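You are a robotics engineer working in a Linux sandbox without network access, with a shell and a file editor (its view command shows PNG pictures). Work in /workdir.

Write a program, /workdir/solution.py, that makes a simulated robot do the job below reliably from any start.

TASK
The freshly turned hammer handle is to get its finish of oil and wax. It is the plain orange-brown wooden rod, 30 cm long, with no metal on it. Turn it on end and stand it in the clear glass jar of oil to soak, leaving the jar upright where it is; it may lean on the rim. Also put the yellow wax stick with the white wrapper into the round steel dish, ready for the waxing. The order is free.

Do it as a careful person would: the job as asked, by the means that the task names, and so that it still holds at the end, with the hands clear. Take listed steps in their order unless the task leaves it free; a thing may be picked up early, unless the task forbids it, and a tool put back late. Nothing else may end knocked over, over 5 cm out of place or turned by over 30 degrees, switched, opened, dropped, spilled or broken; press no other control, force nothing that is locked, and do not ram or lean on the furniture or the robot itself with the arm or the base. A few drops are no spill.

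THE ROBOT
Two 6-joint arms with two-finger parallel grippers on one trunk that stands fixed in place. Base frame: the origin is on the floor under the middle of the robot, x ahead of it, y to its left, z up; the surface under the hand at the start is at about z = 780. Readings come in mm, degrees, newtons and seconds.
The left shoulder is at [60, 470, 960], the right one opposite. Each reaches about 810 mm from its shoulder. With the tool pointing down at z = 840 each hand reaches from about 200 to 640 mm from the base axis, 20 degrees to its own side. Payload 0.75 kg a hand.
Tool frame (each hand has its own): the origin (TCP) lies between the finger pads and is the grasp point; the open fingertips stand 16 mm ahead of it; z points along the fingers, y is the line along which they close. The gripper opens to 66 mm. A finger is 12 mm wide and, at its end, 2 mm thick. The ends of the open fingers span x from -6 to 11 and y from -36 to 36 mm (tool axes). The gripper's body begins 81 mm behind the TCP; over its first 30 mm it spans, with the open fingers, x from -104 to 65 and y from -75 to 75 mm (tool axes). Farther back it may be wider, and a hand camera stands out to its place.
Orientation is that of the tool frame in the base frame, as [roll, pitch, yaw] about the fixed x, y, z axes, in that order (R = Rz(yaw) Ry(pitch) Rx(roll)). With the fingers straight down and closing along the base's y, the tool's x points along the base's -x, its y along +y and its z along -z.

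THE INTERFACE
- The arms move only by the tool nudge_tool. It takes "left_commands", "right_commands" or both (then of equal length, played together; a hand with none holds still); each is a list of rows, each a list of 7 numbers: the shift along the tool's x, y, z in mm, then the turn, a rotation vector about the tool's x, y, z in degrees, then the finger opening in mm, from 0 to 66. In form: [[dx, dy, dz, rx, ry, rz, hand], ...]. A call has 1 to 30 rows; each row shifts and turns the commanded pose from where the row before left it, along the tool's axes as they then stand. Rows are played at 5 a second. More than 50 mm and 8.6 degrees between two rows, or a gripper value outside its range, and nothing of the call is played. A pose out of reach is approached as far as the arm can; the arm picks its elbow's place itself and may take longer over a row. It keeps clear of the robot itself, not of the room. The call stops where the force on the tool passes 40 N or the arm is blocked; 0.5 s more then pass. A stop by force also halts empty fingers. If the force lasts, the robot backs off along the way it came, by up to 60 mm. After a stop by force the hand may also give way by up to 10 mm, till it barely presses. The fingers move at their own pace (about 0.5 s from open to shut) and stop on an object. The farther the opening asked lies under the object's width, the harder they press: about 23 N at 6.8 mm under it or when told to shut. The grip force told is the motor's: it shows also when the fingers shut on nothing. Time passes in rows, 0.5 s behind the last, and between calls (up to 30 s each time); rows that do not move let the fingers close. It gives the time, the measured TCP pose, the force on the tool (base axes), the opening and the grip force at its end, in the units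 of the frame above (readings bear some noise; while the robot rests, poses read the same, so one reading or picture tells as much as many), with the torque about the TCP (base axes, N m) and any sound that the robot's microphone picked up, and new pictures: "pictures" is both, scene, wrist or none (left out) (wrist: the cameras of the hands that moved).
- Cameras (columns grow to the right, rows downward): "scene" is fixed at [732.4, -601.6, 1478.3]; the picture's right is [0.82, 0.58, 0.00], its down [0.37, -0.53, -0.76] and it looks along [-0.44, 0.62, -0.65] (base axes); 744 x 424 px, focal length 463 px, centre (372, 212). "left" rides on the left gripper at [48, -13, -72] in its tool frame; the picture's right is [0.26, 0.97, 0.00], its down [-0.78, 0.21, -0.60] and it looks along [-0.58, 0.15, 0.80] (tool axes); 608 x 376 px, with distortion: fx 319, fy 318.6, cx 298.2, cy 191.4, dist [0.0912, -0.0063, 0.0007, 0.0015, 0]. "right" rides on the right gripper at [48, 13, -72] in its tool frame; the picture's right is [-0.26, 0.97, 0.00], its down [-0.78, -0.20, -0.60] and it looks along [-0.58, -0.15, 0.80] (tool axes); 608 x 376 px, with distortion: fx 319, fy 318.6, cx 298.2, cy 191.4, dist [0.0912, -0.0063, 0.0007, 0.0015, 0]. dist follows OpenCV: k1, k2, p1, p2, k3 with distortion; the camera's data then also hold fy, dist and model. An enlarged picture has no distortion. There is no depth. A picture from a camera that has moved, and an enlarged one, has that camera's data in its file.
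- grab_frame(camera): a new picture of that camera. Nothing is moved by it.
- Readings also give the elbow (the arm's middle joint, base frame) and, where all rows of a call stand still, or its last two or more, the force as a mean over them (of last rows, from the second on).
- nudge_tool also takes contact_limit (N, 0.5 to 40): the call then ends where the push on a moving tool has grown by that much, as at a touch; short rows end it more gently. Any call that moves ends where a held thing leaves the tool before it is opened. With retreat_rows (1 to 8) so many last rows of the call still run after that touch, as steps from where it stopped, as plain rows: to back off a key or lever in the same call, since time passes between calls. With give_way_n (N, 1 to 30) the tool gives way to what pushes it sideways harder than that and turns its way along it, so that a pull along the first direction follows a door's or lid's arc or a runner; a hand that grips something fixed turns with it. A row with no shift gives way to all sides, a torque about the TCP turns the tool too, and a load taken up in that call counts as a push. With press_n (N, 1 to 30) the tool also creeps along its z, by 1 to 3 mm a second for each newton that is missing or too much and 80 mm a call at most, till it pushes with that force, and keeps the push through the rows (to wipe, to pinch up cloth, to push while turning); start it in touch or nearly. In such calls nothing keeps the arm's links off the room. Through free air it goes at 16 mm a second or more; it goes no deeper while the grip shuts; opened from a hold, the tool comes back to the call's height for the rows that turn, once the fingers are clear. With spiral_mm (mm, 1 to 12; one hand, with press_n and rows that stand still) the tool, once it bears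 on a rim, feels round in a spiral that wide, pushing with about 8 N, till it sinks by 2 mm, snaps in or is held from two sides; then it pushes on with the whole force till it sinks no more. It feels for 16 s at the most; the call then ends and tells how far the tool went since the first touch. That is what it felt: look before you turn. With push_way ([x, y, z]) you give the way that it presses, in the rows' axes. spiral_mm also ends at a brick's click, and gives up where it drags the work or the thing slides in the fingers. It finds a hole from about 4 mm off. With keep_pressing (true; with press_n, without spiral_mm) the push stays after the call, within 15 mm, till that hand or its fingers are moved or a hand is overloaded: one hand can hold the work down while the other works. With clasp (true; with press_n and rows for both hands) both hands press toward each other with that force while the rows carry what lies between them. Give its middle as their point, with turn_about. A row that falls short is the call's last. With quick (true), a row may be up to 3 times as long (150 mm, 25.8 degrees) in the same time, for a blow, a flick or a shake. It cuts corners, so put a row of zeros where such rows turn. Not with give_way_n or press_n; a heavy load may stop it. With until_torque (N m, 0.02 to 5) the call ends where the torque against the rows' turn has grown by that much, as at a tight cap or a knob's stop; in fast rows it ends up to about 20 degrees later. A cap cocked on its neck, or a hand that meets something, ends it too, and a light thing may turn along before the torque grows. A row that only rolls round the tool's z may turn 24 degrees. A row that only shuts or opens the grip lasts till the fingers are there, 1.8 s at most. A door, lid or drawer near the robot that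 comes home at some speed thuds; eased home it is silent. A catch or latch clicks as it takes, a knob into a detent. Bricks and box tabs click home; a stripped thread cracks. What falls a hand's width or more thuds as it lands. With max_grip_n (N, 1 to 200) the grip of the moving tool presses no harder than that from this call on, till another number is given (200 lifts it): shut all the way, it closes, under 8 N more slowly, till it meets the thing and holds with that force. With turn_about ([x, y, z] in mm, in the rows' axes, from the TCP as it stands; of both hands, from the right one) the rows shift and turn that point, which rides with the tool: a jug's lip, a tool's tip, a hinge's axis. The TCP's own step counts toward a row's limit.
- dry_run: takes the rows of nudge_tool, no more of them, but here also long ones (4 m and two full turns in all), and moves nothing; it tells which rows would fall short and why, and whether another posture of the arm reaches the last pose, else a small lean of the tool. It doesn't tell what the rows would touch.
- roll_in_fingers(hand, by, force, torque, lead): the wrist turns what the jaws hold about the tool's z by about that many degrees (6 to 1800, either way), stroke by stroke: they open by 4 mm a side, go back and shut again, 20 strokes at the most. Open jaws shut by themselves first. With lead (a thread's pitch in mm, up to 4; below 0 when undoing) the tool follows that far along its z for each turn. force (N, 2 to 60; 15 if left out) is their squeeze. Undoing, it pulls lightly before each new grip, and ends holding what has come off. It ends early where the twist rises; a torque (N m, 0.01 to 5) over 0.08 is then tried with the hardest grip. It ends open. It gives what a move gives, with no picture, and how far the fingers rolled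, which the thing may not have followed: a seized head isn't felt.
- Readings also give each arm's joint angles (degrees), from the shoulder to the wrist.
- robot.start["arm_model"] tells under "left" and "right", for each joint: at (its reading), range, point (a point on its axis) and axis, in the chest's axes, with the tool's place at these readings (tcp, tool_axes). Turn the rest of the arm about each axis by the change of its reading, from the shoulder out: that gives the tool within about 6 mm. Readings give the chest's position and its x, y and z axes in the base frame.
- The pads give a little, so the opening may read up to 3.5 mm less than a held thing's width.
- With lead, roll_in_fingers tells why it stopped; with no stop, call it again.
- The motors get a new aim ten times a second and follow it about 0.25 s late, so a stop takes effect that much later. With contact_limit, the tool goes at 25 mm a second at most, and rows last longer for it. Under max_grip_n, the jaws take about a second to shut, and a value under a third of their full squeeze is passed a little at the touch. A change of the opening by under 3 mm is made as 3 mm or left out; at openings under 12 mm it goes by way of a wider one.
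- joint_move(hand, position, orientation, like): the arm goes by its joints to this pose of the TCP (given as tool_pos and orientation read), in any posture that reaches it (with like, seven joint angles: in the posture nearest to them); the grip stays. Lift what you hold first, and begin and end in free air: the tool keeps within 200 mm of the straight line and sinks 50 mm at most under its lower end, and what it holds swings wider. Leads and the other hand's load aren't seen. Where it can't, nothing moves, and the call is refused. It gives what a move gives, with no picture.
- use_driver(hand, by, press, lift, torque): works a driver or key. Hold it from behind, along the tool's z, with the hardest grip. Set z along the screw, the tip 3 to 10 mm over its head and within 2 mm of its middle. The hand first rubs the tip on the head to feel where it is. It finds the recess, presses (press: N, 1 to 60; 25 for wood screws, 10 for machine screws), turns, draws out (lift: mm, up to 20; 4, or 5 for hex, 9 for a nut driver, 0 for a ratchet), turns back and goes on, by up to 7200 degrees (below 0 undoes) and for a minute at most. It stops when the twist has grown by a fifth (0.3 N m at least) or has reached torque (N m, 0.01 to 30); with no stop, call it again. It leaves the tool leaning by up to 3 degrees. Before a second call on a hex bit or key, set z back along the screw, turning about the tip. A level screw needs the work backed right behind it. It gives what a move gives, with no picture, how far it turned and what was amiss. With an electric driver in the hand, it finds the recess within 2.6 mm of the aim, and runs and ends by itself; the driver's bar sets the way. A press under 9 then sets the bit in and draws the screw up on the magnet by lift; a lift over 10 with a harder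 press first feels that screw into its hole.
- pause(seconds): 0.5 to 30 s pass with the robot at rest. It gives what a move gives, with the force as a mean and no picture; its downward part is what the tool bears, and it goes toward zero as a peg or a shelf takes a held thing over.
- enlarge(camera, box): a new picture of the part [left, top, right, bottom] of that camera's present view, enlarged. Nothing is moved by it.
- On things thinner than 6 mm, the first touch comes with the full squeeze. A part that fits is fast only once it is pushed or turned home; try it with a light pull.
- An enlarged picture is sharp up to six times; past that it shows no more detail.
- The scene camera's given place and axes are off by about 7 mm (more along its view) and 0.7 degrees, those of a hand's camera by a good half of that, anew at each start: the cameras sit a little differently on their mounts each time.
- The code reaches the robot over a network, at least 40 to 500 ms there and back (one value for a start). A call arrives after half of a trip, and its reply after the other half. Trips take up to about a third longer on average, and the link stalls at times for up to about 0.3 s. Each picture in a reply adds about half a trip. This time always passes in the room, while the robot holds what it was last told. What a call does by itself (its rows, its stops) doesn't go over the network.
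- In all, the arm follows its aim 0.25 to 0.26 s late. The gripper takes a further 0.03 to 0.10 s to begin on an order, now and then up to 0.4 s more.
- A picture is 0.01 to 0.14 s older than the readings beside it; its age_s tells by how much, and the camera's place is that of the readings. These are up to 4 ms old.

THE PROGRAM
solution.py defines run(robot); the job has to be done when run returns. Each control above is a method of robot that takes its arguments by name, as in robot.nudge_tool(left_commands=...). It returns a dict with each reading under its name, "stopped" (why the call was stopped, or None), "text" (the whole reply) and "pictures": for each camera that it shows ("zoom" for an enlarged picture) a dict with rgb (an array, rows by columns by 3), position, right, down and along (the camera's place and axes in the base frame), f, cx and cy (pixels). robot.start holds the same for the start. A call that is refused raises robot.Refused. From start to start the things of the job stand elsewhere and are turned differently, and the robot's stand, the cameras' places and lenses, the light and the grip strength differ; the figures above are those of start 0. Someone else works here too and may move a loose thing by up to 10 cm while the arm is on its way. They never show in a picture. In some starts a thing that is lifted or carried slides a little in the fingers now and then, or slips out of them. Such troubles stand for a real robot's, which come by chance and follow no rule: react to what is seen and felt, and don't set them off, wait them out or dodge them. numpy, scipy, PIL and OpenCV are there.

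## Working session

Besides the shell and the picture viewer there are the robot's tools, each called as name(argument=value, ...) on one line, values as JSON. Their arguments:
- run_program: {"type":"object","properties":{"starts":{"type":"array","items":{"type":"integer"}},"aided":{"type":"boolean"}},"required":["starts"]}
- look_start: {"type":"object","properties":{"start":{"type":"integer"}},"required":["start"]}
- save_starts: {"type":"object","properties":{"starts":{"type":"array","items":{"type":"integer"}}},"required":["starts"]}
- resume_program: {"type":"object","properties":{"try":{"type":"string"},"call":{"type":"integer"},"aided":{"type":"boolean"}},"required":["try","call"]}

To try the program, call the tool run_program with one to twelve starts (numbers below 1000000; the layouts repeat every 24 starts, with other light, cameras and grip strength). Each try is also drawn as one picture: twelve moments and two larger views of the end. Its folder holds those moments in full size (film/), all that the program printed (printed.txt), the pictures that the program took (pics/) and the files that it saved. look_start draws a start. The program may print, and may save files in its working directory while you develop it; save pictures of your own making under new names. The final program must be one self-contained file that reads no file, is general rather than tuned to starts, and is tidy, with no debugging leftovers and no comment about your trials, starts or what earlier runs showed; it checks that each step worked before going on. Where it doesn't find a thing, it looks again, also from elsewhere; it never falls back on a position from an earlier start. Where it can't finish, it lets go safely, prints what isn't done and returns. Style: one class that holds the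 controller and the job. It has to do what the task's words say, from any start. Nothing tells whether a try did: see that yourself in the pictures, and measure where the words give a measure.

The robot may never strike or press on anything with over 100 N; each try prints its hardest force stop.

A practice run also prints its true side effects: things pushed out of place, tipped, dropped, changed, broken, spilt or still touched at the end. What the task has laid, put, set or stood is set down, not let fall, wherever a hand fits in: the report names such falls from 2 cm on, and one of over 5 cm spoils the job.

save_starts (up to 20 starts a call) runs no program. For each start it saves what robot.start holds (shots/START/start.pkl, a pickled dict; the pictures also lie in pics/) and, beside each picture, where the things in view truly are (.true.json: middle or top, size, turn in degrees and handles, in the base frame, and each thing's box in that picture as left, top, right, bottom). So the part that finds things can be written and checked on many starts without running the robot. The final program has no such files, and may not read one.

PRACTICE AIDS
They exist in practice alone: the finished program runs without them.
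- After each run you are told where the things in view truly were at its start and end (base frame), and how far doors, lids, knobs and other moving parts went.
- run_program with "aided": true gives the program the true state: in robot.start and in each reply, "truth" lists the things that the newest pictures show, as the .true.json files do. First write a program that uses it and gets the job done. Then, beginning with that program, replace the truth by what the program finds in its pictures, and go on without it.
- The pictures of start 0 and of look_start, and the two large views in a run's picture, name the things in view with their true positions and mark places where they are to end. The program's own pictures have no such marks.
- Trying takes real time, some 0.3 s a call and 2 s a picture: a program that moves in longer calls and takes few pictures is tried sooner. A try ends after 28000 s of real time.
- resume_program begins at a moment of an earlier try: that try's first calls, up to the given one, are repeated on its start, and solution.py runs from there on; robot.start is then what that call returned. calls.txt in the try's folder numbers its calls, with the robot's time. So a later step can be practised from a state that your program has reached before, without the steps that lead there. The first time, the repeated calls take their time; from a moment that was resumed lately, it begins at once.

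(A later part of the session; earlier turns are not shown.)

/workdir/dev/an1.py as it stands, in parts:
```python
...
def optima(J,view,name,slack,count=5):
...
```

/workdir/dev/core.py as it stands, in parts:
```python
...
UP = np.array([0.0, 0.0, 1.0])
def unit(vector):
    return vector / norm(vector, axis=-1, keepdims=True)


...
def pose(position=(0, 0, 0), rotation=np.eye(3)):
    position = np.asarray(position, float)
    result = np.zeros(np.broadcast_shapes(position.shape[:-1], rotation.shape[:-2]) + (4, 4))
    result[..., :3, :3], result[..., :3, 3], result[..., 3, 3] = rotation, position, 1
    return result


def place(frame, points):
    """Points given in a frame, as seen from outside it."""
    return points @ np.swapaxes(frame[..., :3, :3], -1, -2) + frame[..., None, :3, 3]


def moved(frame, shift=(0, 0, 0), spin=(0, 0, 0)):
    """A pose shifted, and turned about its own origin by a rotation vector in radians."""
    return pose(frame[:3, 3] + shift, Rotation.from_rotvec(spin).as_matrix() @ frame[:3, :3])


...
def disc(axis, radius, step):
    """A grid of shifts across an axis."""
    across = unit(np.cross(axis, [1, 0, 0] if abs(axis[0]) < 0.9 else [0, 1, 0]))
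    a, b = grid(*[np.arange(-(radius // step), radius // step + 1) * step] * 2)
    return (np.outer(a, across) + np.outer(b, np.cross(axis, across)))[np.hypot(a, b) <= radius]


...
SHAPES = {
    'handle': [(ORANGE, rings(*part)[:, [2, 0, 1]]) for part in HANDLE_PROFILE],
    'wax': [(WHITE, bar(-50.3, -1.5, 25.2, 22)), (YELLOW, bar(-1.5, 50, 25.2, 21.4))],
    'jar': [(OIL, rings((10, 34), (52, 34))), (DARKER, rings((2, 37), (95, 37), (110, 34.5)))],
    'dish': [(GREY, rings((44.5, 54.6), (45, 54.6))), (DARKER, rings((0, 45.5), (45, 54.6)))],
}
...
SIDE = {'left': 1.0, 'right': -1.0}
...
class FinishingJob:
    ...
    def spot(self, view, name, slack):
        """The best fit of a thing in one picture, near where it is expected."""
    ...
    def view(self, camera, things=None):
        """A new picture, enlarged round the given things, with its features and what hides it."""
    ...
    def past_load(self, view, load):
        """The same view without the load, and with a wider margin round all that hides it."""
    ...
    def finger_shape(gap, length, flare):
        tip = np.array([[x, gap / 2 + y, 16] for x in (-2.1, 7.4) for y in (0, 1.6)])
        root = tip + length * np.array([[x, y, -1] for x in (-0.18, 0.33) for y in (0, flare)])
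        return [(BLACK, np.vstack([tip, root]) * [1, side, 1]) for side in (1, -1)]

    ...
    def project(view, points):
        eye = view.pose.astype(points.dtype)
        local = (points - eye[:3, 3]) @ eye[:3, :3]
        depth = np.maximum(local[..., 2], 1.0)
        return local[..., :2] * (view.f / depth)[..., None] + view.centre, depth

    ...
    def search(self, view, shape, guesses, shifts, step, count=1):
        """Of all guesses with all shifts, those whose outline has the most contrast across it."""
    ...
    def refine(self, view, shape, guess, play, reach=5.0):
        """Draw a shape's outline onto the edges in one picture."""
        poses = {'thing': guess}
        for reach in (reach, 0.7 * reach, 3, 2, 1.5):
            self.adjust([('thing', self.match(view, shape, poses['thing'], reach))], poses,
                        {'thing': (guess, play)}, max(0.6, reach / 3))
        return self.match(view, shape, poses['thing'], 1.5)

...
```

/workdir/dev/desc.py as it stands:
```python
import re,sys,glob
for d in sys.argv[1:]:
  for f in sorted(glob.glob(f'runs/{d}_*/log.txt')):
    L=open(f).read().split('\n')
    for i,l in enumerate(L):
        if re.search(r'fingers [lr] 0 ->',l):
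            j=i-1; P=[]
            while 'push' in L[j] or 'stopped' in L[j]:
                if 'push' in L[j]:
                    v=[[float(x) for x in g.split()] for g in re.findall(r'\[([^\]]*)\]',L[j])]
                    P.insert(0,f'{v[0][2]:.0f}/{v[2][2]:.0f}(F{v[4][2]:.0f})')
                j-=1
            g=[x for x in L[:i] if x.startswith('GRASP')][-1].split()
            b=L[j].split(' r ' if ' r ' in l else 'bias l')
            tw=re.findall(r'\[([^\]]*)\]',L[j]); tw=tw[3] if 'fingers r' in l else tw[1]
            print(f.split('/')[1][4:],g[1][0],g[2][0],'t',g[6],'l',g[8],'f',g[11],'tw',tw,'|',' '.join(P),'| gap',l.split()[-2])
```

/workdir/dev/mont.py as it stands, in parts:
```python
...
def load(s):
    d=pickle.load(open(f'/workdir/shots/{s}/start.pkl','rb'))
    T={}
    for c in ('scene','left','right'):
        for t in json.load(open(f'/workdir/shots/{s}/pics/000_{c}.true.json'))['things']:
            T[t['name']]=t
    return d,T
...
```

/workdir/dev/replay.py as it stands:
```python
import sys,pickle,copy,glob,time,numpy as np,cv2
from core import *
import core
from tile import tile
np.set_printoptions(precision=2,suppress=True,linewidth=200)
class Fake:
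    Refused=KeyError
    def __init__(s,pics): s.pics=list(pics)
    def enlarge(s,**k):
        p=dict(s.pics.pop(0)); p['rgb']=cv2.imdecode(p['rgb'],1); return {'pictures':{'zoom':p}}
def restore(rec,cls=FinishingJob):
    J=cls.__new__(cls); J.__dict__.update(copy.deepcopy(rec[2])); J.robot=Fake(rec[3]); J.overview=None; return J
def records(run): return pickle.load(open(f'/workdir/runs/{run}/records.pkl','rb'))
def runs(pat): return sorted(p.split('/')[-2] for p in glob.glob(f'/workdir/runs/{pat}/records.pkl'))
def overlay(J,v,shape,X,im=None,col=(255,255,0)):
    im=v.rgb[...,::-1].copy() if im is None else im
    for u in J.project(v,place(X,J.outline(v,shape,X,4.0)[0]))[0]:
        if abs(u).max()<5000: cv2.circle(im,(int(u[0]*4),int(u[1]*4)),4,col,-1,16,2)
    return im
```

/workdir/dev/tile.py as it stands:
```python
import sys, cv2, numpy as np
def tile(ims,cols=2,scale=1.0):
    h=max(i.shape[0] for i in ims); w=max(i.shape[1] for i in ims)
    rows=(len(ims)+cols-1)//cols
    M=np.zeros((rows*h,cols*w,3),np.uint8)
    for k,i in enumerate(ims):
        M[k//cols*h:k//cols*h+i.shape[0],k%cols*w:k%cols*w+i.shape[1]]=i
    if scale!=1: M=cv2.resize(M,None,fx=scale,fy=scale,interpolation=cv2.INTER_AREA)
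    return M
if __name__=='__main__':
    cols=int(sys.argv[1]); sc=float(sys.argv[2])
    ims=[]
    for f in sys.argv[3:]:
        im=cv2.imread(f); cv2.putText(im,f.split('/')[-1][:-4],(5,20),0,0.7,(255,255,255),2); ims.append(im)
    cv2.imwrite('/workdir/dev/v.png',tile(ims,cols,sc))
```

View /workdir/dev/v.png

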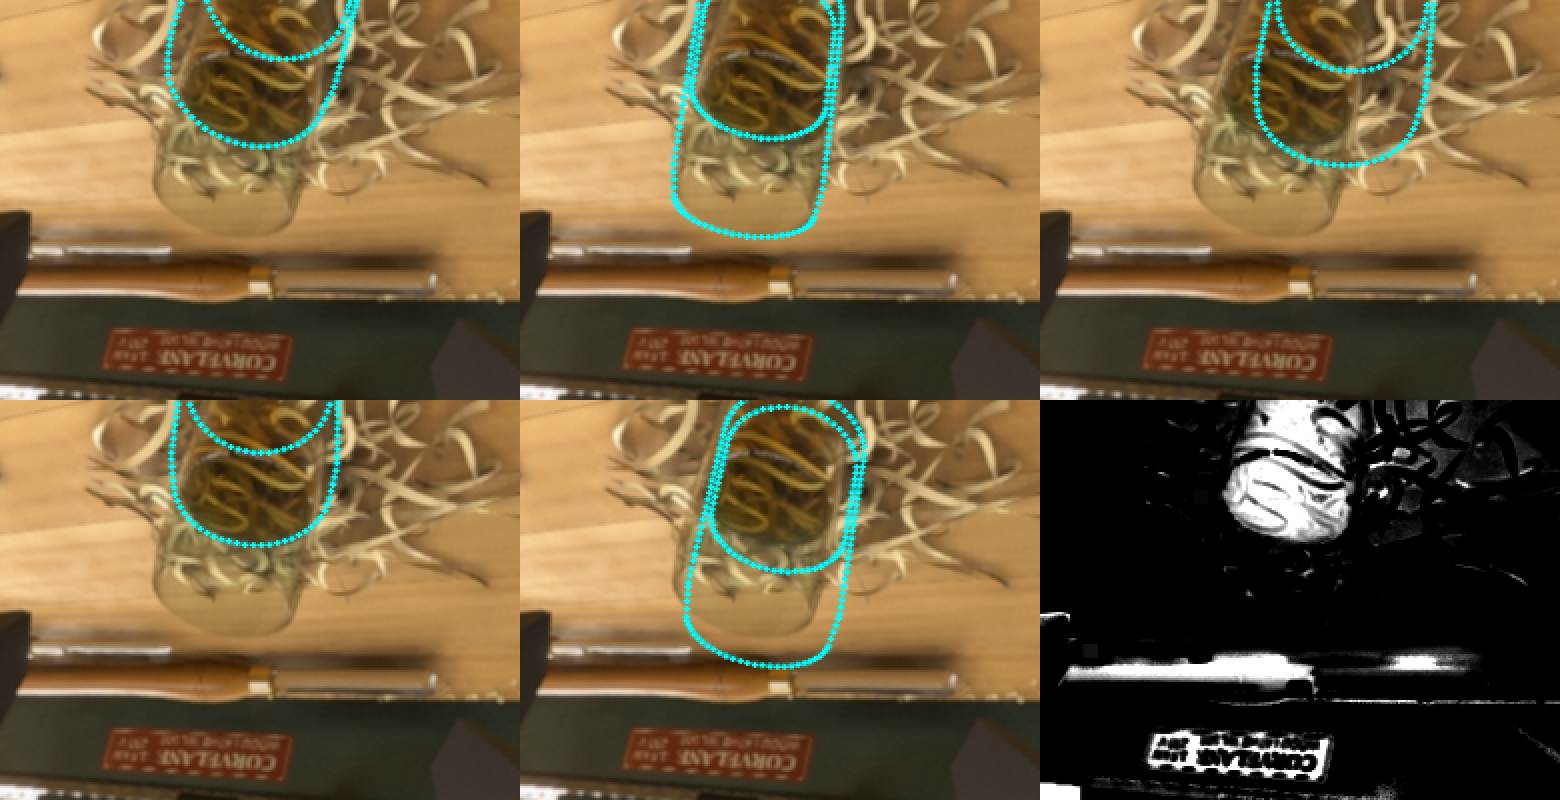

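```bash
cd /workdir/dev; cat > an2.py <<'E'
from an1 import *
import sys
for run in [r for p in sys.argv[1:] for r in runs(p+'_*')]:
    for k,rec in enumerate(records(run)):
        if rec[0]=='look' and list(rec[1][0]) in (['jar'],['dish']) and len(rec[1][1])==2:
            name=list(rec[1][0])[0]
            try:
                J=restore(rec); wanted,cams,_=rec[1]
                views=[J.view(c,{n:J.things[n] for n in wanted} if c=='scene' else None) for c in cams]
            except Exception as e: print(run,k,repr(e)); continue
            v=J.past_load(views[1],J.things[J.load.name])
            F=optima(J,v,name,18,3 if name=='jar' else 2)
            print(run[:3],run[9:],k,name[0],' | '.join(f'{norm(f.d):2.0f} {f.score:.2f}/{f.seen:.2f}{"" if f.filled else "x"}' for f in F),flush=True)
E
(python3 an2.py 024 025 027 > o1.txt &  python3 an2.py 028 018 019 > o2.txt; wait); grep -h " j " o1.txt o2.txt; grep -h " d " o1.txt o2.txt | awk '{split($6,a,"/"); if (a[1]<0.8 || a[2]<0.85 || $5>35) print}'
```

```text
024 110 24 j  8 0.86/0.87 | 11 0.65/0.73 | 40 0.68/0.54
024 111 23 j 62 0.40/1.00x | 55 0.36/1.00x | 62 0.53/0.93x
024 112 22 j 26 0.83/1.00 | 43 0.58/1.00 |  7 0.53/0.94
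024 113 24 j 32 0.54/0.63x | 21 0.68/1.00 | 39 0.58/1.00
024 114 31 j 12 0.78/0.81 | 15 0.65/1.00 | 57 0.61/0.46
024 115 23 j  4 0.81/0.88 | 15 0.57/0.87 | 49 0.49/1.00x
024 116 31 j 28 0.78/1.00 | 31 0.45/1.00 | 43 0.40/1.00x
024 117 23 j 23 0.67/0.86 | 31 0.58/1.00 | 55 0.64/0.53
024 118 23 j 18 0.87/0.72 | 30 0.68/0.62 | 15 0.67/0.89
024 119 23 j  4 0.74/0.88 | 51 0.63/0.55 | 25 0.72/0.72
024 120 31 j 16 0.89/0.67 |  9 0.68/0.83 | 32 0.69/0.57
024 121 22 j 19 0.81/0.88 | 48 0.63/0.52 | 26 0.54/1.00
025 120 25 j 19 0.90/0.67 | 11 0.76/0.76 | 36 0.68/0.56
025 122 23 j 21 0.85/0.95 | 17 0.63/0.83 | 37 0.63/0.59
025 123 24 j  0 0.81/0.92 | 36 0.68/1.00 | 15 0.62/0.77
025 124 23 j  6 0.86/0.74 | 27 0.66/0.61 | 15 0.55/0.71
025 125 30 j  6 0.87/0.76 | 19 0.68/0.69 | 13 0.59/0.93
025 126 23 j 13 0.84/0.87 | 15 0.67/0.78 | 27 0.58/1.00
025 127 23 j 12 0.79/0.79 | 59 0.64/0.46 | 44 0.49/0.56
025 128 23 j 13 0.80/0.95 | 31 0.54/0.57 | 38 0.51/0.54
025 129 30 j 22 0.86/1.00 | 26 0.58/1.00 | 55 0.49/0.83x
025 130 22 j 15 0.82/0.94 | 34 0.65/1.00 |  9 0.61/0.83
025 131 23 j 57 0.39/0.60x | 54 0.39/0.76x | 62 0.48/0.43x
025 132 30 j  9 0.80/0.89 | 24 0.54/1.00 | 16 0.56/0.77
027 233 45 j 30 0.66/0.69 | 16 0.61/0.74 | 16 0.53/0.96
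027 234 41 j  9 0.72/1.00 | 38 0.51/0.62x | 45 0.59/1.00
027 235 31 j  4 0.83/0.83 | 22 0.58/0.67 | 22 0.54/1.00
027 236 40 j 42 0.77/1.00 | 28 0.72/1.00 | 36 0.47/1.00
027 236 42 j  0 0.79/1.00 | 15 0.52/1.00 | 15 0.44/1.00
027 236 44 j 12 0.77/0.66 | 34 0.58/0.65 | 49 0.60/0.60x
027 237 37 j 12 0.61/0.98 | 55 0.70/0.47 | 12 0.71/0.78
027 238 37 j 22 0.94/0.63 |  6 0.63/0.75 | 35 0.67/0.56
027 239 32 j 15 0.77/0.81 | 19 0.58/1.00 | 38 0.59/0.59
027 240 31 j 21 0.83/0.70 | 12 0.76/0.83 | 34 0.65/0.59
028 133 39 j 19 0.74/0.94 | 13 0.59/1.00 | 62 0.67/0.56x
028 134 25 j 12 0.84/0.90 | 12 0.64/0.76 | 34 0.54/0.57
028 135 23 j 51 0.72/0.84 | 36 0.58/0.96 | 62 0.52/0.80
028 136 23 j 13 0.86/0.71 |  3 0.65/0.79 | 28 0.66/0.59
028 137 24 j 58 0.71/0.43 | 21 0.61/0.77 | 56 0.68/0.48x
028 137 37 j 21 0.64/0.95 | 15 0.63/0.95 | 51 0.61/0.65x
028 138 31 j 12 0.77/1.00 | 40 0.56/0.65x | 35 0.64/1.00
028 139 23 j  9 0.84/0.73 | 32 0.64/0.61 |  7 0.53/0.86
028 140 67 j 46 0.78/1.00 | 31 0.74/1.00 | 42 0.44/1.00
028 141 24 j 27 0.68/0.72 | 30 0.55/0.94 | 62 0.72/0.40
028 142 22 j 22 0.91/0.65 |  3 0.55/0.78 | 30 0.77/0.63
028 143 30 j 11 0.74/1.00 | 51 0.55/0.62x |  9 0.58/1.00
028 144 26 j 19 0.89/0.68 |  8 0.62/0.78 | 34 0.64/0.55
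024 110 12 d 19 0.43/0.57 | 60 0.42/0.39
024 114 20 d 32 0.78/1.00 | 38 0.39/1.00
025 124 12 d  6 0.71/1.00 |  9 0.35/1.00
025 125 20 d 38 0.62/1.00 | 30 0.37/1.00
025 126 12 d 15 0.77/1.00 |  6 0.79/1.00
025 131 12 d 39 0.91/0.90 | 39 0.91/0.91
025 132 20 d 51 0.14/0.47x | 36 0.23/0.34x
027 233 21 d 51 0.68/0.58 | 42 0.69/0.57
027 234 20 d 49 0.67/1.00 | 36 0.67/1.00
027 234 29 d 43 0.75/1.00 | 48 0.47/1.00
027 237 27 d 25 0.75/0.87 | 36 0.44/0.88
027 239 21 d 18 0.67/0.87 | 28 0.39/0.88
027 240 21 d 15 0.76/1.00 | 30 0.76/1.00
028 134 12 d 22 0.53/0.56 | 48 0.39/0.63
028 138 20 d 57 0.77/1.00 | 59 0.42/1.00
028 141 12 d 23 0.72/1.00 |  8 0.57/1.00Traceback (most recent call last):
  File "/workdir/dev/an2.py", line 12, in <module>
    F=optima(J,v,name,18,3 if name=='jar' else 2)
  File "/workdir/dev/an1.py", line 5, in optima
    if not J.arms[view.camera].located: slack+=min(0.12*norm(ray),45)
           ^^^^^^^^^^^^^^^^^^^^^^^^^^^
AttributeError: 'types.SimpleNamespace' object has no attribute 'located'
```

```bash
cd /workdir/dev; cat > an3.py <<'E'
from an1 import *
ims=[]
for a in sys.argv[1:]:
    p,s,k=a.split(':'); rec=records(f'{p}_start{s}')[int(k)]; J=restore(rec); wanted,cams,_=rec[1]; name=list(wanted)[0]
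    views=[J.view(c,{n:J.things[n] for n in wanted} if c=='scene' else None) for c in cams]
    v=J.past_load(views[1],J.things[J.load.name]); f=J.spot(v,name,18)
    im=overlay(J,v,SHAPES[name],J.things[name],col=(0,0,255)); im=overlay(J,v,SHAPES[name],f.pose,im); im[v.clear==0]//=2
    cv2.putText(im,f'{a} {f.score:.2f}/{f.seen:.2f}',(5,360),0,0.7,(255,255,255),2); ims.append(im)
cv2.imwrite('v.png',tile(ims,3,1))
E
python3 an3.py 024:111:23 025:131:23 025:132:20 024:110:12 028:134:12 027:233:21 028:141:24 024:113:24 028:135:23
```

```text
(no output)
```

View /workdir/dev/v.png

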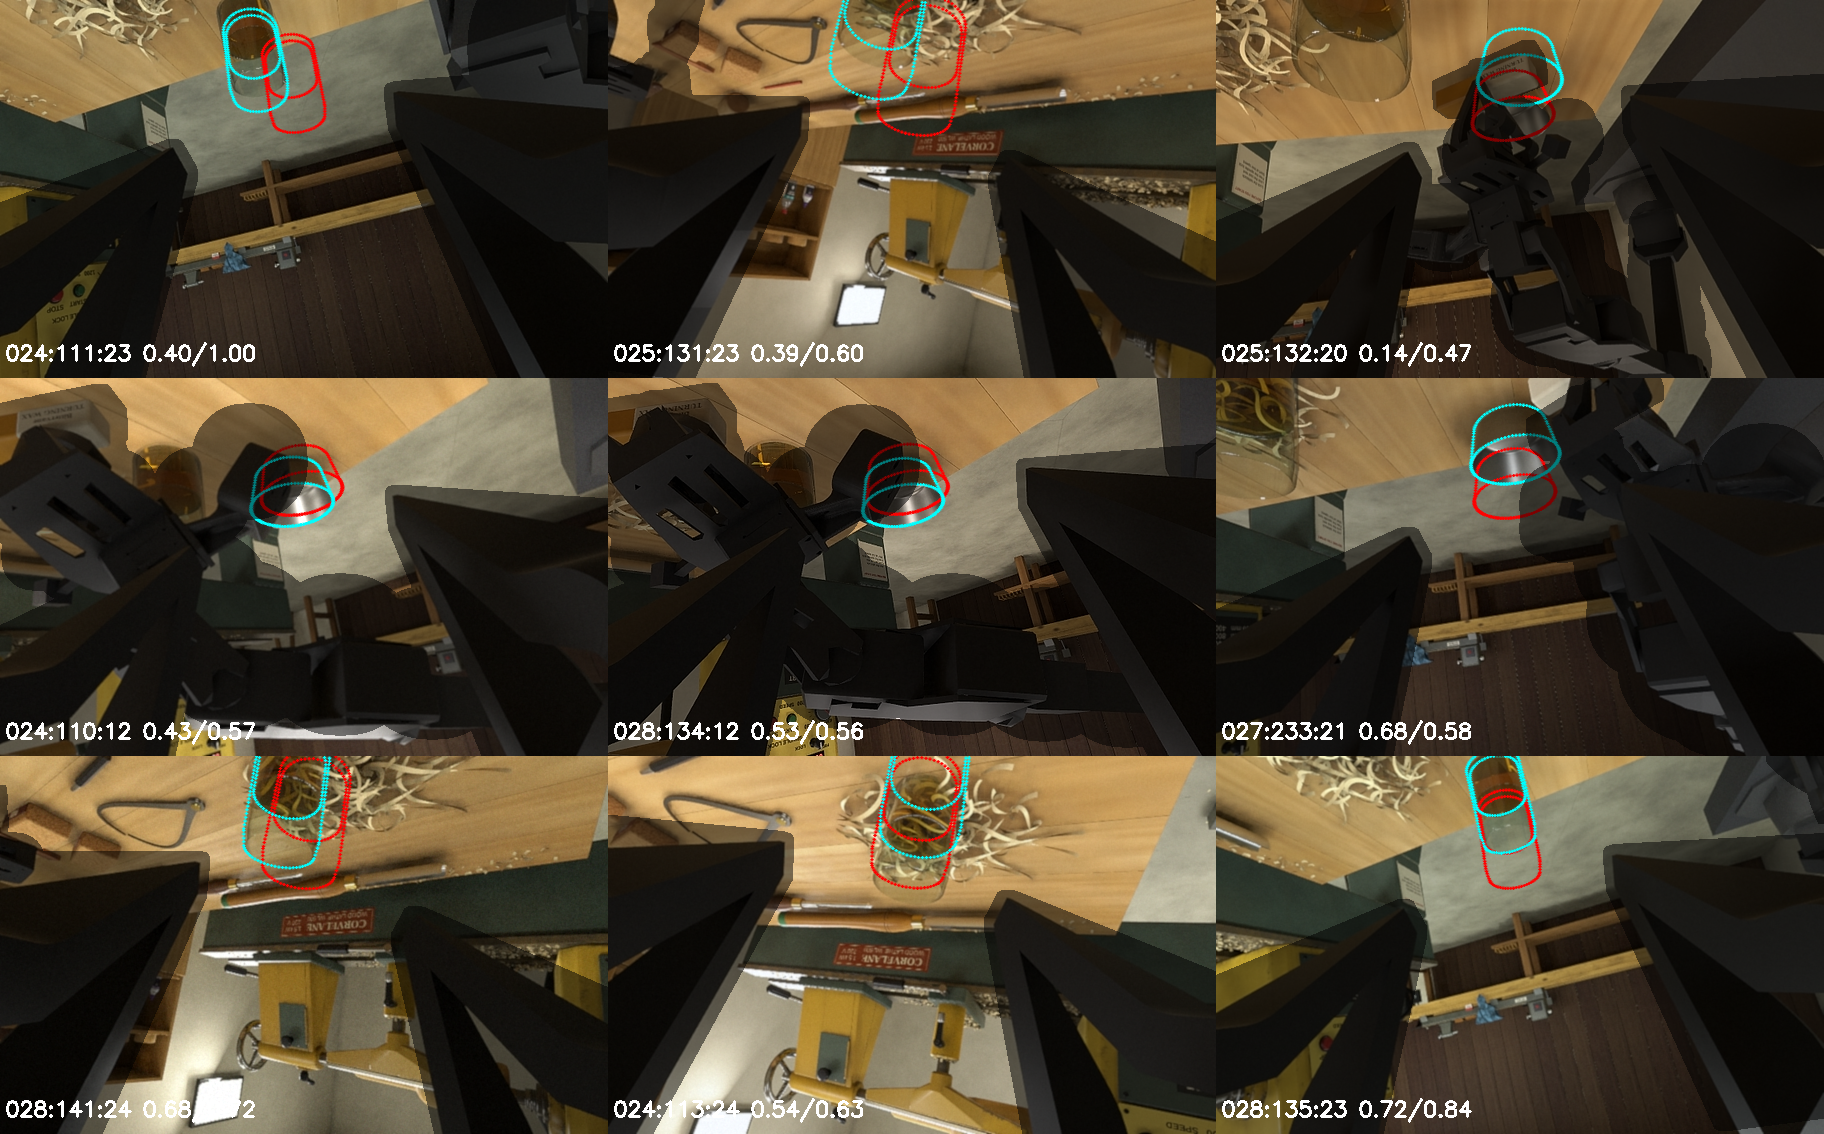

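```bash
cd /workdir; python3 dev/desc.py 028 | cut -c1-150; grep -n "GRASP\|SETBACK" runs/028_start140/log.txt; n=$(grep -n "GRASP handle" runs/028_start140/log.txt | head -1 | cut -d: -f1); sed -n "$((n)),$((n+34))p" runs/028_start140/log.txt | cut -c1-190
```

```text
start133 w r t 20 l 0 f 0 tw  1.5 -0.4 -7.1 | -34/-34(F2) | gap 23.2
start133 h r t 0 l 0 f 0 tw  2.5 -2.7 -6.5 | -36/-36(F5) | gap 23.2
start134 w l t 30 l 0 f 0 tw -1.1 -1.3  2.2 | -41/-47(F4) 6/6(F3) | gap 24.1
start134 h r t -10 l 0 f 0 tw  2.1 -1.5  3.8 | -31/-26(F6) -5/-4(F6) | gap 23.8
start135 w l t 30 l 0 f 0 tw -1.2  2.6 -3.1 | -39/-45(F4) 6/7(F4) | gap 24.0
start135 h l t -20 l -12 f 0 tw  1.6 -1.5 -2.3 | -32/-33(F4) | gap 23.4
start136 w r t 10 l 0 f 0 tw -0.1 -2.7 -2.4 | -35/-7(F5) -28/-30(F3) | gap 23.9
start136 h r t -10 l 0 f 0 tw  0.4 -0.7 -1.9 | -33/-27(F7) -7/-7(F7) | gap 23.8
start137 w r t -20 l 0 f 0 tw  2.9  1.  -3.  | -37/-32(F5) -5/-9(F3) 2/-0(F2) 5/2(F0) 3/7(F2) -2/-0(F3) -4/-4(F4) | gap 24.2
start137 h r t -10 l 0 f 0 tw  2.2 -0.1 -1.  | -43/-45(F5) 2/-1(F2) 3/3(F2) | gap 23.8
start137 h r t -10 l 0 f 0 tw -0.7  0.7 -0.9 | -36/-36(F3) | gap 24.2
start138 w r t 20 l 0 f 0 tw -1.6 -1.3  4.8 | -33/-28(F6) -5/-8(F3) 3/-1(F1) 4/1(F-1) 3/5(F1) -1/0(F3) -2/0(F4) | gap 24.0
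start138 w l t 0 l 0 f 0 tw -2.9  1.1  2.4 | -36/-33(F4) -3/-5(F5) | gap 24.0
start138 h r t -10 l 0 f 0 tw -0.9  2.8  5.2 | -29/-20(F7) -9/-9(F5) | gap 24.0
start139 w l t 40 l 12 f 0 tw  0.6 -3.   2.5 | -34/-33(F5) -1/-1(F4) | gap 25.8
start139 h r t -10 l 0 f 0 tw 1.3 2.8 3.5 | -32/-25(F6) -8/-7(F4) | gap 23.8
start140 w r t 30 l -12 f 0 tw  2.2 -2.  -0.5 | -31/-32(F4) 1/1(F4) | gap 25.3
start140 w l t -20 l 0 f 0 tw 2.3 1.  0.3 | -33/-29(F5) -5/-12(F3) 3/-0(F-0) 7/4(F-2) 3/5(F-1) | gap 24.0
start140 h l t -30 l -12 f 0 tw -3.1 -2.7  0.1 | -31/-31(F4) -0/-1(F3) | gap 20.1
start140 h l t -30 l -12 f 0 tw -3.7 -2.4 -0.1 | -29/-28(F4) -1/-1(F4) | gap 0.0
start140 h l t -30 l -12 f 0 tw -3.5 -2.2  0.1 | -34/-36(F3) 1/1(F4) | gap 21.4
start140 h l t -30 l -12 f 0 tw -3.6 -2.5  0.  | -34/-37(F4) 3/3(F4) | gap 20.1
start140 h l t -30 l -12 f 0 tw -3.6 -2.2 -0.  | -31/-30(F3) -1/-2(F3) | gap 20.7
start140 h l t -30 l -12 f 0 tw -3.6 -2.4  0.1 | -33/-34(F3) 0/1(F2) | gap 20.4
start140 h l t -30 l 0 f 1 tw -0.6  2.  -0.8 | -28/-26(F4) -2/-2(F3) | gap 23.1
start141 w r t -20 l 12 f 0 tw -2.8 -0.2  4.3 | -32/-32(F4) -0/-4(F3) 3/-1(F1) 4/-1(F-2) 5/11(F-0) -3/-1(F2) -6/-9(F1) | gap 25.2
start141 h r t -10 l 0 f 0 tw -1.   2.5  4.7 | -36/-34(F5) | gap 24.2
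start142 w r t -10 l 0 f 0 tw  0.5 -5.   0.8 | -38/-15(F3) -23/-20(F6) -3/-7(F2) 2/2(F2) | gap 24.1
start142 h r t 0 l 0 f 0 tw -4.5  3.1  2.2 | -36/-30(F6) -5/-5(F5) | gap 23.8
start143 w r t 20 l 0 f 0 tw  1.2 -6.4 -4.1 | -39/-42(F4) 3/2(F2) | gap 24.3
start143 h r t -10 l 0 f 0 tw  1.4 -1.7 -4.4 | -36/-31(F6) -5/-5(F6) | gap 23.8
start144 w r t 20 l -12 f 0 tw -1.3 -1.7 -5.2 | -33/-34(F2) | gap 25.2
start144 h r t -10 l 0 f 0 tw  1.   0.1 -4.8 | -35/-29(F6) -6/-6(F6) | gap 23.5
15:GRASP wax right at -20 tilt 30 lean -12 x1.0 flip 0 5.0s
57:GRASP wax left at 0 tilt -20 lean 0 x1.0 flip 0 3.2s
113:GRASP handle left at 15 tilt -30 lean -12 x-1.0 flip 0 1.2s
129:SETBACK RuntimeError('the handle slipped out of the fingers')
139:GRASP handle left at 15 tilt -30 lean -12 x-1.0 flip 0 0.4s
155:SETBACK RuntimeError('the fingers missed the handle')
163:GRASP handle left at 30 tilt -30 lean -12 x-1.0 flip 0 0.4s
178:SETBACK RuntimeError('the handle slipped out of the fingers')
188:GRASP handle left at 30 tilt -30 lean -12 x-1.0 flip 0 0.2s
203:SETBACK RuntimeError('the handle slipped out of the fingers')
213:GRASP handle left at 30 tilt -30 lean -12 x-1.0 flip 0 0.2s
228:SETBACK RuntimeError('the handle slipped out of the fingers')
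238:GRASP handle left at 30 tilt -30 lean -12 x-1.0 flip 0 0.2s
253:SETBACK RuntimeError('the handle slipped out of the fingers')
263:GRASP handle left at 30 tilt -30 lean 0 x-1.0 flip 1 0.3s
GRASP handle left at 15 tilt -30 lean -12 x-1.0 flip 0 1.2s
   #106 swing r [ 24.5 -30.2 110.8   2.4  96.8   0.8] -> [ 0.2 -0.9 -0.3 -0.2  0.4  0.1] at [ 247.4 -381.3 1104.4] gap 66.0 t 145.3
   #107 fingers l 58 -> 58.0 0.1
   #108 swing l [ 60.9  36.1  67.6   0.5  40.  149.5] -> [-0.1 -1.9  1.  -0.2  0.2 -0. ] at [377.5 -74.7 947.3] gap 58.0 t 149.9
[27] #111 refresh() -> False: s:d 0.87/1.00 s:j 0.91/0.64 s:h 0.98/1.00 s:h 0.61/1.00
   #112 push l [ -1.3  -0.3 -68.9] [ 4.9  2.9 -0.1] got [ -1.8  -0.4 -67.4] [ 4.6  2.9 -0.3] F [-9.7 18.5  1.4] gap 58.0 z 879.9
[28] #113 look({'handle': 17.5}, ['left'], True) -> True: l:h 1.00/0.58 l:d 0.04/0.11 l:j 0.00/0.00
      bias l [ 12.3   8.3 -10.4] [-3.2 -1.5 -0.1] r [ 6.3 -2.7  1.1] [ 2.4  2.6 -1. ]
   #114 push l [  7.3  -7.7 -31.3] [-3.8 -0.1 -0.6] got [  7.  -11.9 -26.1] [-4.6 -0.5 -0.4] F [ 1.4 -6.   5.2] gap 58.0 z 844.4
   #115 push l [0.3 4.2 0. ] [ 0.  0. -0.] got [-0.1  4.9 -7.3] [ 0.6  0.4 -0.1] F [ 5.6 -9.9  3.3] gap 58.0 z 837.1
[29] #116 look({'handle': 17.5}, ['left'], True) -> True: l:h 0.99/0.48 l:d 0.00/0.00 l:j 0.00/0.00
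      bias l [ 10.5   5.  -11.6] [-3.1 -2.7  0.1] r [ 6.3 -2.7  1.1] [ 2.4  2.6 -1. ]
   #117 push l [ 10.2 -20.  -30.8] [-0.  0. -0.] got [ 10.5 -15.7 -30.6] [-0.1  0.   0.2] F [-12.9  22.7   3.5] gap 58.0 z 805.3
   #118 push l [-0.3 -4.3 -0.2] [-0.  0. -0.] got [ 0.5 -4.5 -0.9] [0. 0. 0.] F [-13.5  23.9   3. ] gap 58.0 z 804.4
   #119 fingers l 0 -> 20.1 28.7
   #120 stopped: stopped in row 4 (left hand): the held thing left the tool; the commanded pose is now the 
SETBACK RuntimeError('the handle slipped out of the fingers')
   #121 fingers l 44 -> 43.9 0.1
   #122 push l [-2.  -0.7 40.6] [-1.7 -1.1 -0. ] got [-1.1  0.4 24.3] [-0.7 -0.5  0.2] F [ 13.1 -22.4  -6.6] gap 43.9 z 842.6
   #123 push l [-0.9 -1.1 16.3] [-1.  -0.5 -0.2] got [-0.8 -0.3 14.4] [-0.6 -0.5 -0.3] F [ 16.  -25.2  -3. ] gap 43.9 z 857.0
   #124 swing l [ 24.8 -27.  106.1   3.2 103.5   0.5] -> [ 0.3 -0.8 -0.4 -0.  -0.1  0.4] at [ 248.1  379.4 1104.6] gap 43.9 t 172.3
[30] #126 in_vessel('scene', 'wax', 0) -> True: s:w 0.89/1.00 s:w 0.50/1.00 s:w 0.57/1.00
[31] #128 find('jar', None) -> None: s:j 0.91/0.64
      at [590.8 149.2 780. ] [100.   0.   0.] False
[32] #130 find('handle', None) -> None: s:h 0.99/1.00 s:h 0.57/1.00 s:h 0.12/0.89 s:h 0.16/0.91
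      at [ 422.5 -118.8  796.3] [ -2.9 100.    0. ] False
GRASP handle left at 15 tilt -30 lean -12 x-1.0 flip 0 0.4s
   #131 fingers l 58 -> 57.8 0.0
   #132 swing l [ 58.4  39.3  61.7   2.2  42.8 146.4] -> [-0.2 -1.9  1.1  0.   0.2 -0.5] at [405.6 -74.9 948.4] gap 57.8 t 183.3
[33] #135 refresh() -> False: s:d 0.86/1.00 s:j 0.92/0.65 s:h 0.99/1.00 s:h 0.63/1.00
   #136 push l [ -1.8  -0.8 -70. ] [4.7 3.1 0.1] got [ -2.4  -1.1 -67.5] [4.1 3.2 0.3] F [-7.2 12.6  1.9] gap 57.8 z 880.9
[34] #137 look({'handle': 17.5}, ['left'], True) -> True: l:h 1.00/0.59 l:d 0.02/0.12 l:j 0.00/0.00
      bias l [ 11.3   8.1 -10.1] [-3.4 -1.2 -0.1] r [ 6.3 -2.7  1.1] [ 2.4  2.6 -1. ]
   #138 push l [  8.5  -7.2 -32.6] [-3.2 -0.4 -0.7] got [  8.1 -11.  -28.7] [-3.5 -0.7 -0.7] F [ 2.5 -4.7  5.3] gap 57.8 z 843.1
   #139 push l [0.4 3.8 0. ] [ 0.  0. -0.] got [-0.4  4.  -7. ] [ 0.6  0.3 -0. ] F [  6.1 -11.1   3.2] gap 57.8 z 836.1
```

```bash
cd /workdir; ls runs/028_start140/film; sed -n 263,282p runs/028_start140/log.txt | cut -c1-170; sed -n 1,3p runs/028_start140/log.txt; python3 dev/tile.py 3 1 runs/028_start140/d00_0.jpg runs/028_start140/d28_0.jpg runs/028_start140/d29_0.jpg runs/028_start140/d64_0.jpg runs/028_start140/d65_0.jpg runs/028_start140/d59_0.jpg
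```

```text
00_0s.png
01_26s.png
02_50s.png
03_66s.png
04_92s.png
05_118s.png
06_150s.png
07_190s.png
08_238s.png
09_281s.png
10_346s.png
11_425s.png
GRASP handle left at 30 tilt -30 lean 0 x-1.0 flip 1 0.3s
   #249 fingers l 58 -> 57.8 0.1
   #250 swing l [  53.3   43.6   53.2 -164.   -54.5  -41.5] -> [-0.1 -1.8  1.   0.1  0.5  0.2] at [420.5 -65.5 944.5] gap 57.8 t 345.2
[63] #253 refresh() -> False: s:d 0.87/1.00 s:j 0.89/0.64 s:h 0.99/1.00 s:h 0.61/1.00
   #254 push l [ -3.2   1.9 -70.6] [ 5.   3.5 -0.4] got [ -4.5   3.  -66.5] [ 4.8  3.3 -0.8] F [-4.4  7.2  3.1] gap 57.8 z 878.0
[64] #255 look({'handle': 17.5}, ['left'], True) -> True: l:h 0.98/0.63 l:d 0.01/0.12 l:j 0.00/0.00
      bias l [25.8 -8.  -3.1] [-0.5  2.7 -1. ] r [ 6.3 -2.7  1.1] [ 2.4  2.6 -1. ]
   #256 push l [-14.    7.5 -42.1] [ 0.4  2.2 -1.5] got [-11.8   5.3 -39.9] [ 0.6  2.  -1.5] F [ 4.2 -5.2  6.1] gap 57.8 z 836.0
   #257 push l [-2.2  2.2  0. ] [-0.  0.  0.] got [-2.9  3.6 -9.1] [ 0.6  0.4 -0. ] F [ 10.1 -11.4   2.8] gap 57.8 z 826.9
[65] #258 look({'handle': 17.5}, ['left'], True) -> True: l:h 0.99/0.43 l:d 0.00/0.00 l:j 0.00/0.00
      bias l [23.5 -8.3 -3.6] [-0.6  2.  -0.8] r [ 6.3 -2.7  1.1] [ 2.4  2.6 -1. ]
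   #259 push l [  3.6 -24.  -27.5] [-1.5 -0.3  0.2] got [  1.3 -20.3 -25.8] [-1.5 -0.5  0.3] F [-16.1  23.4   3.7] gap 57.8 z 800.6
   #260 push l [ 2.3 -3.7 -1.7] [-0.  0. -0.] got [ 2.9 -5.4 -1.6] [-0.3  0.1 -0.1] F [-18.1  25.5   2.8] gap 57.8 z 799.0
   #261 fingers l 0 -> 23.1 31.7
   #262 push l [-0.8  2.7 54.6] [ 0.4  0.2 -0. ] got [-5.3  6.8 22.2] [ 2.9  2.  -0.2] F [-3.3  4.5 -9.3] gap 23.1 z 821.5
   #263 push l [ 4.5 -4.1 32.4] [-2.5 -1.8  0.2] got [ 4.7 -5.5 31.7] [-2.3 -1.8  0.1] F [ 1.9 -1.4 -8.2] gap 23.1 z 853.2
PUT
[66] #265 refresh() -> False: s:d 0.86/1.00 s:j 0.91/0.64
   #265 fingers r 66.0 -> 66.0 0.1
   #266 swing r [ 23.6  28.3  56.7  36.   77.9 -62.5] -> [-0.1 -1.9  0.6 -0.8  0.3  0.3] at [ 519.3 -152.5 1082.2] gap 66.0 t 365.0
[0] #1 calibrate('left',) -> None: l:f 0.72/0.62
[1] #2 calibrate('right',) -> None: r:f 0.91/0.58
[2] #4 find('dish', None) -> None: s:d 0.88/1.00
```

View /workdir/dev/v.png

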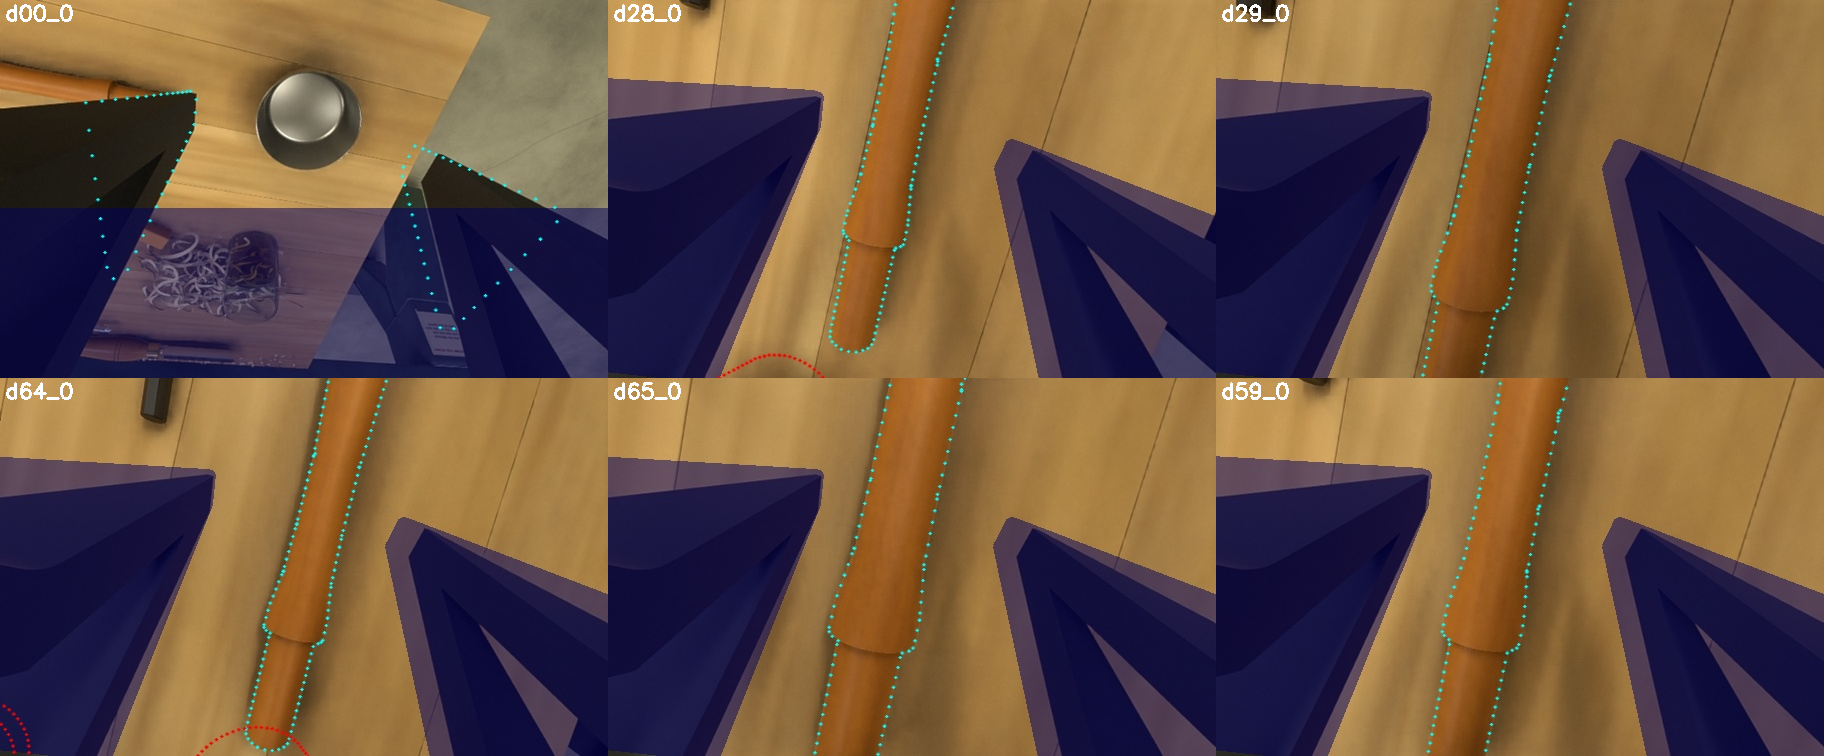

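```bash
cd /workdir/dev; cat > an4.py <<'E'
from replay import *
def cal(J,hand,nominal,depths=(-6,0,6)):
    J.arms[hand].mount=nominal
    view, tool = J.view(hand), J.tool(hand)
    view.clear[:] = 1
    view.clear[int(J.project(view, place(tool, -12 * UP))[0][0, 1]):] = 0
    shape = J.finger_shape(J.arms[hand].gap, 50, 0.02)
    sight = unit(tool[:3, 3] - view.pose[:3, 3])
    fits=[]
    for d in depths:
        guess = J.search(view, shape, [moved(tool, sight * d)], disc(sight, 12, 1.5), 1.5)[0]
        fits.append(J.refine(view, shape, guess, np.array([4, 4, 4, 0.4, 0.4, 0.4]), 3))
    fit=max(fits,key=lambda f:f.score)
    return inv(fit.pose) @ view.pose, fit.score
for run in [r for p in sys.argv[1:] for r in runs(p+'_*')]:
    R=records(run); nominal={h:R[0][2]['arms'][h].mount for h in SIDE}; used={h:R[2][2]['arms'][h].mount for h in SIDE}
    out={h:[] for h in SIDE}
    def d(M,h):
        tip=np.array([0,0,16.]); return place(nominal[h]@inv(M),tip)[0]-tip
    for k,rec in enumerate(R):
        if rec[0]=='calibrate' or (rec[0]=='look' and rec[1][2] and rec[1][0] and R[k-1][0]=='refresh'):
            h=rec[1][0] if rec[0]=='calibrate' else rec[1][1][0]
            if len(out[h])>2: continue
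            M,s=cal(restore(rec),h,nominal[h]); e=d(M,h)-d(used[h],h); out[h].append(f'{s:.2f} {norm(e):.1f}')
    print(run,*[f'{h[0]} |{norm(d(used[h],h)):.1f}| '+', '.join(out[h])+'  ' for h in SIDE],flush=True)
E
(python3 an4.py 024 025 018 > o1.txt &  python3 an4.py 028 027 019 > o2.txt; wait); cat o1.txt o2.txt | sed 's/_start/ /'
```

```text
024 110 l |5.5| 0.84 9.4, 0.79 9.3   r |6.8| 0.76 0.0, 0.75 0.5  
024 111 l |6.8| 0.85 0.0, 0.79 3.1, 0.82 0.9   r |5.0| 0.91 0.2  
024 112 l |2.8| 0.85 0.0   r |4.2| 0.83 0.3, 0.76 1.7, 0.81 0.5  
024 113 l |6.6| 0.88 0.0   r |6.4| 0.91 11.9, 0.86 12.7, 0.91 12.0  
024 114 l |5.1| 0.84 0.5, 0.82 2.9   r |4.6| 0.90 0.4, 0.86 0.9, 0.92 0.2  
024 115 l |4.1| 0.89 0.3, 0.76 2.3   r |2.4| 0.89 0.2, 0.92 0.6  
024 116 l |7.0| 0.85 0.2, 0.90 0.5, 0.90 0.2   r |5.0| 0.89 0.2, 0.85 1.9  
024 117 l |6.4| 0.84 0.0   r |7.6| 0.89 0.2, 0.74 5.1, 0.83 0.8  
024 118 l |9.5| 0.81 0.0   r |2.8| 0.87 0.2, 0.79 2.7, 0.88 0.3  
024 119 l |5.5| 0.86 0.0   r |5.5| 0.82 0.0, 0.76 2.0, 0.76 0.1  
024 120 l |9.0| 0.81 0.0   r |10.1| 0.85 0.1, 0.78 2.1, 0.79 0.3  
024 121 l |4.7| 0.86 0.0   r |5.2| 0.85 0.0, 0.78 1.5, 0.84 2.5  
025 120 l |9.0| 0.82 0.0   r |10.1| 0.85 0.1, 0.79 2.1, 0.82 0.7  
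025 122 l |12.7| 0.92 0.0   r |4.5| 0.88 0.0, 0.86 1.6, 0.88 0.6  
025 123 l |5.3| 0.83 0.2   r |7.3| 0.91 0.0, 0.92 1.0, 0.89 0.2  
025 124 l |3.3| 0.88 0.3   r |5.5| 0.88 0.3, 0.85 1.6, 0.90 1.6  
025 125 l |7.7| 0.86 10.4, 0.79 11.7   r |4.8| 0.91 0.0, 0.83 0.7, 0.93 0.1  
025 126 l |9.2| 0.77 9.7, 0.78 10.3   r |10.4| 0.82 0.0, 0.83 0.7  
025 127 l |4.0| 0.80 0.0   r |3.5| 0.91 0.0, 0.86 0.5, 0.91 0.2  
025 128 l |5.5| 0.82 0.0   r |7.6| 0.91 0.0, 0.91 0.5, 0.89 0.2  
025 129 l |4.8| 0.83 0.2, 0.91 0.3   r |8.2| 0.93 0.0, 0.82 0.4, 0.93 0.3  
025 130 l |3.3| 0.83 0.3   r |4.2| 0.87 0.3, 0.78 1.1, 0.83 0.3  
025 131 l |6.4| 0.79 0.0   r |4.4| 0.89 11.9, 0.77 12.2, 0.83 12.4  
025 132 l |3.3| 0.80 0.0, 0.82 1.7   r |1.1| 0.85 0.0, 0.83 1.7, 0.91 0.9  
018 209 l |2.7| 0.88 0.3   r |3.0| 0.84 0.2, 0.80 1.1, 0.83 0.4  
018 224 l |5.1| 0.92 8.4   r |5.4| 0.91 0.0, 0.88 1.5, 0.90 0.3  
018 233 l |2.6| 0.83 0.0, 0.78 2.6   r |1.8| 0.88 0.2, 0.80 1.4, 0.84 0.2  
018 265 l |10.6| 0.87 0.0   r |4.3| 0.92 0.2, 0.77 0.4, 0.90 0.6  
018 89 l |7.8| 0.75 9.9   r |10.5| 0.87 0.6, 0.81 1.1, 0.86 0.8  
018 90 l |5.8| 0.87 0.0, 0.79 0.9   r |5.6| 0.83 0.0, 0.76 0.8, 0.80 0.7  
018 92 l |4.0| 0.83 0.0, 0.81 0.6, 0.90 0.2   r |2.1| 0.92 0.2, 0.82 1.0  
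018 93 l |6.7| 0.87 0.0, 0.72 2.0   r |2.5| 0.87 0.2, 0.80 0.7, 0.82 0.5  
018 94 l |5.9| 0.74 0.0   r |2.0| 0.84 0.1, 0.78 0.8, 0.81 0.4  
018 95 l |8.6| 0.86 0.3   r |3.0| 0.83 0.0, 0.77 0.2, 0.80 0.1  
018 96 l |3.0| 0.89 0.2, 0.85 1.8   r |4.6| 0.90 0.3, 0.92 0.9, 0.90 0.4  
018 97 l |6.1| 0.86 0.3   r |3.4| 0.90 0.2, 0.69 1.6, 0.91 0.3  
028 133 l |1.4| 0.91 0.3   r |3.9| 0.91 0.0, 0.75 0.8, 0.92 0.2  
028 134 l |6.9| 0.86 0.0, 0.82 1.0   r |6.7| 0.86 0.0, 0.91 0.2  
028 135 l |7.6| 0.86 0.0, 0.89 0.6, 0.88 0.5   r |4.3| 0.90 0.3  
028 136 l |4.4| 0.79 0.0   r |3.4| 0.91 0.2, 0.82 0.9, 0.89 0.6  
028 137 l |1.7| 0.88 0.3   r |4.7| 0.87 0.3, 0.83 1.5, 0.91 0.9  
028 138 l |6.3| 0.89 0.0, 0.87 0.5   r |9.2| 0.80 0.0, 0.77 1.7, 0.81 0.2  
028 139 l |2.8| 0.80 0.0, 0.77 2.4   r |6.4| 0.91 0.0, 0.89 0.3  
028 140 l |3.4| 0.90 10.9, 0.74 12.1, 0.93 10.7   r |1.4| 0.91 0.0, 0.87 0.3  
028 141 l |2.5| 0.85 1.0   r |4.2| 0.90 0.2, 0.81 1.5, 0.92 0.6  
028 142 l |3.4| 0.88 0.0   r |6.2| 0.87 0.0, 0.84 2.7, 0.89 0.3  
028 143 l |10.5| 0.78 11.9   r |6.3| 0.92 0.0, 0.87 0.6, 0.91 0.1  
028 144 l |13.0| 0.95 0.0   r |12.6| 0.91 0.0, 0.90 0.5, 0.89 0.5  
027 233 l |2.6| 0.83 0.0, 0.77 2.5, 0.65 1.6   r |1.8| 0.88 0.2, 0.81 0.8, 0.84 0.2  
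027 234 l |8.0| 0.68 0.0, 0.74 1.5, 0.63 10.8   r |0.8| 0.88 0.0, 0.76 1.5, 0.86 0.3  
027 235 l |7.0| 0.90 0.0, 0.75 1.2, 0.59 16.5   r |5.6| 0.89 0.4, 0.90 1.1  
027 236 l |3.7| 0.84 0.0, 0.87 1.5, 0.73 1.9   r |4.2| 0.85 0.3, 0.84 1.5  
027 237 l |4.6| 0.88 0.0, 0.62 2.8   r |12.3| 0.92 0.0, 0.77 4.6, 0.80 3.5  
027 238 l |3.9| 0.88 0.2, 0.67 1.5   r |6.7| 0.81 10.8, 0.76 12.9, 0.71 12.5  
027 239 l |4.2| 0.86 0.0, 0.56 0.6   r |3.7| 0.84 0.2, 0.77 1.4, 0.82 0.5  
027 240 l |2.4| 0.88 0.3, 0.75 2.0   r |6.4| 0.90 0.2, 0.88 3.2, 0.90 0.6  
019 100 l |13.8| 0.88 0.0   r |3.7| 0.92 0.0, 0.80 2.6, 0.87 0.4  
019 101 l |7.7| 0.82 1.2, 0.88 2.6   r |3.5| 0.82 0.4, 0.77 1.5, 0.81 0.3  
019 102 l |1.9| 0.91 0.2, 0.84 1.2, 0.89 0.3   r |6.1| 0.89 0.5  
019 103 l |1.6| 0.89 0.2   r |6.7| 0.85 0.0, 0.81 3.2, 0.90 0.7  
019 104 l |9.2| 0.87 0.0   r |3.5| 0.92 0.2, 0.82 1.0, 0.91 0.4  
019 105 l |6.6| 0.80 0.0, 0.84 1.0   r |16.0| 0.76 0.4, 0.87 3.2, 0.89 0.7  
019 106 l |2.6| 0.86 0.2, 0.77 0.5, 0.85 0.1   r |9.2| 0.90 0.0, 0.91 0.6, 0.87 0.3  
019 107 l |5.6| 0.89 0.3   r |3.6| 0.86 0.0, 0.76 1.1, 0.81 0.4  
019 108 l |4.6| 0.86 0.2, 0.80 3.1   r |5.7| 0.88 0.0, 0.82 1.6, 0.87 0.2  
019 109 l |4.4| 0.86 0.3   r |6.6| 0.90 0.6, 0.86 1.6, 0.85 0.2  
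019 98 l |8.5| 0.76 12.3   r |6.2| 0.92 0.0, 0.82 2.2, 0.88 0.1  
019 99 l |2.8| 0.84 0.2   r |6.7| 0.89 0.0, 0.90 0.3, 0.91 0.2  
```

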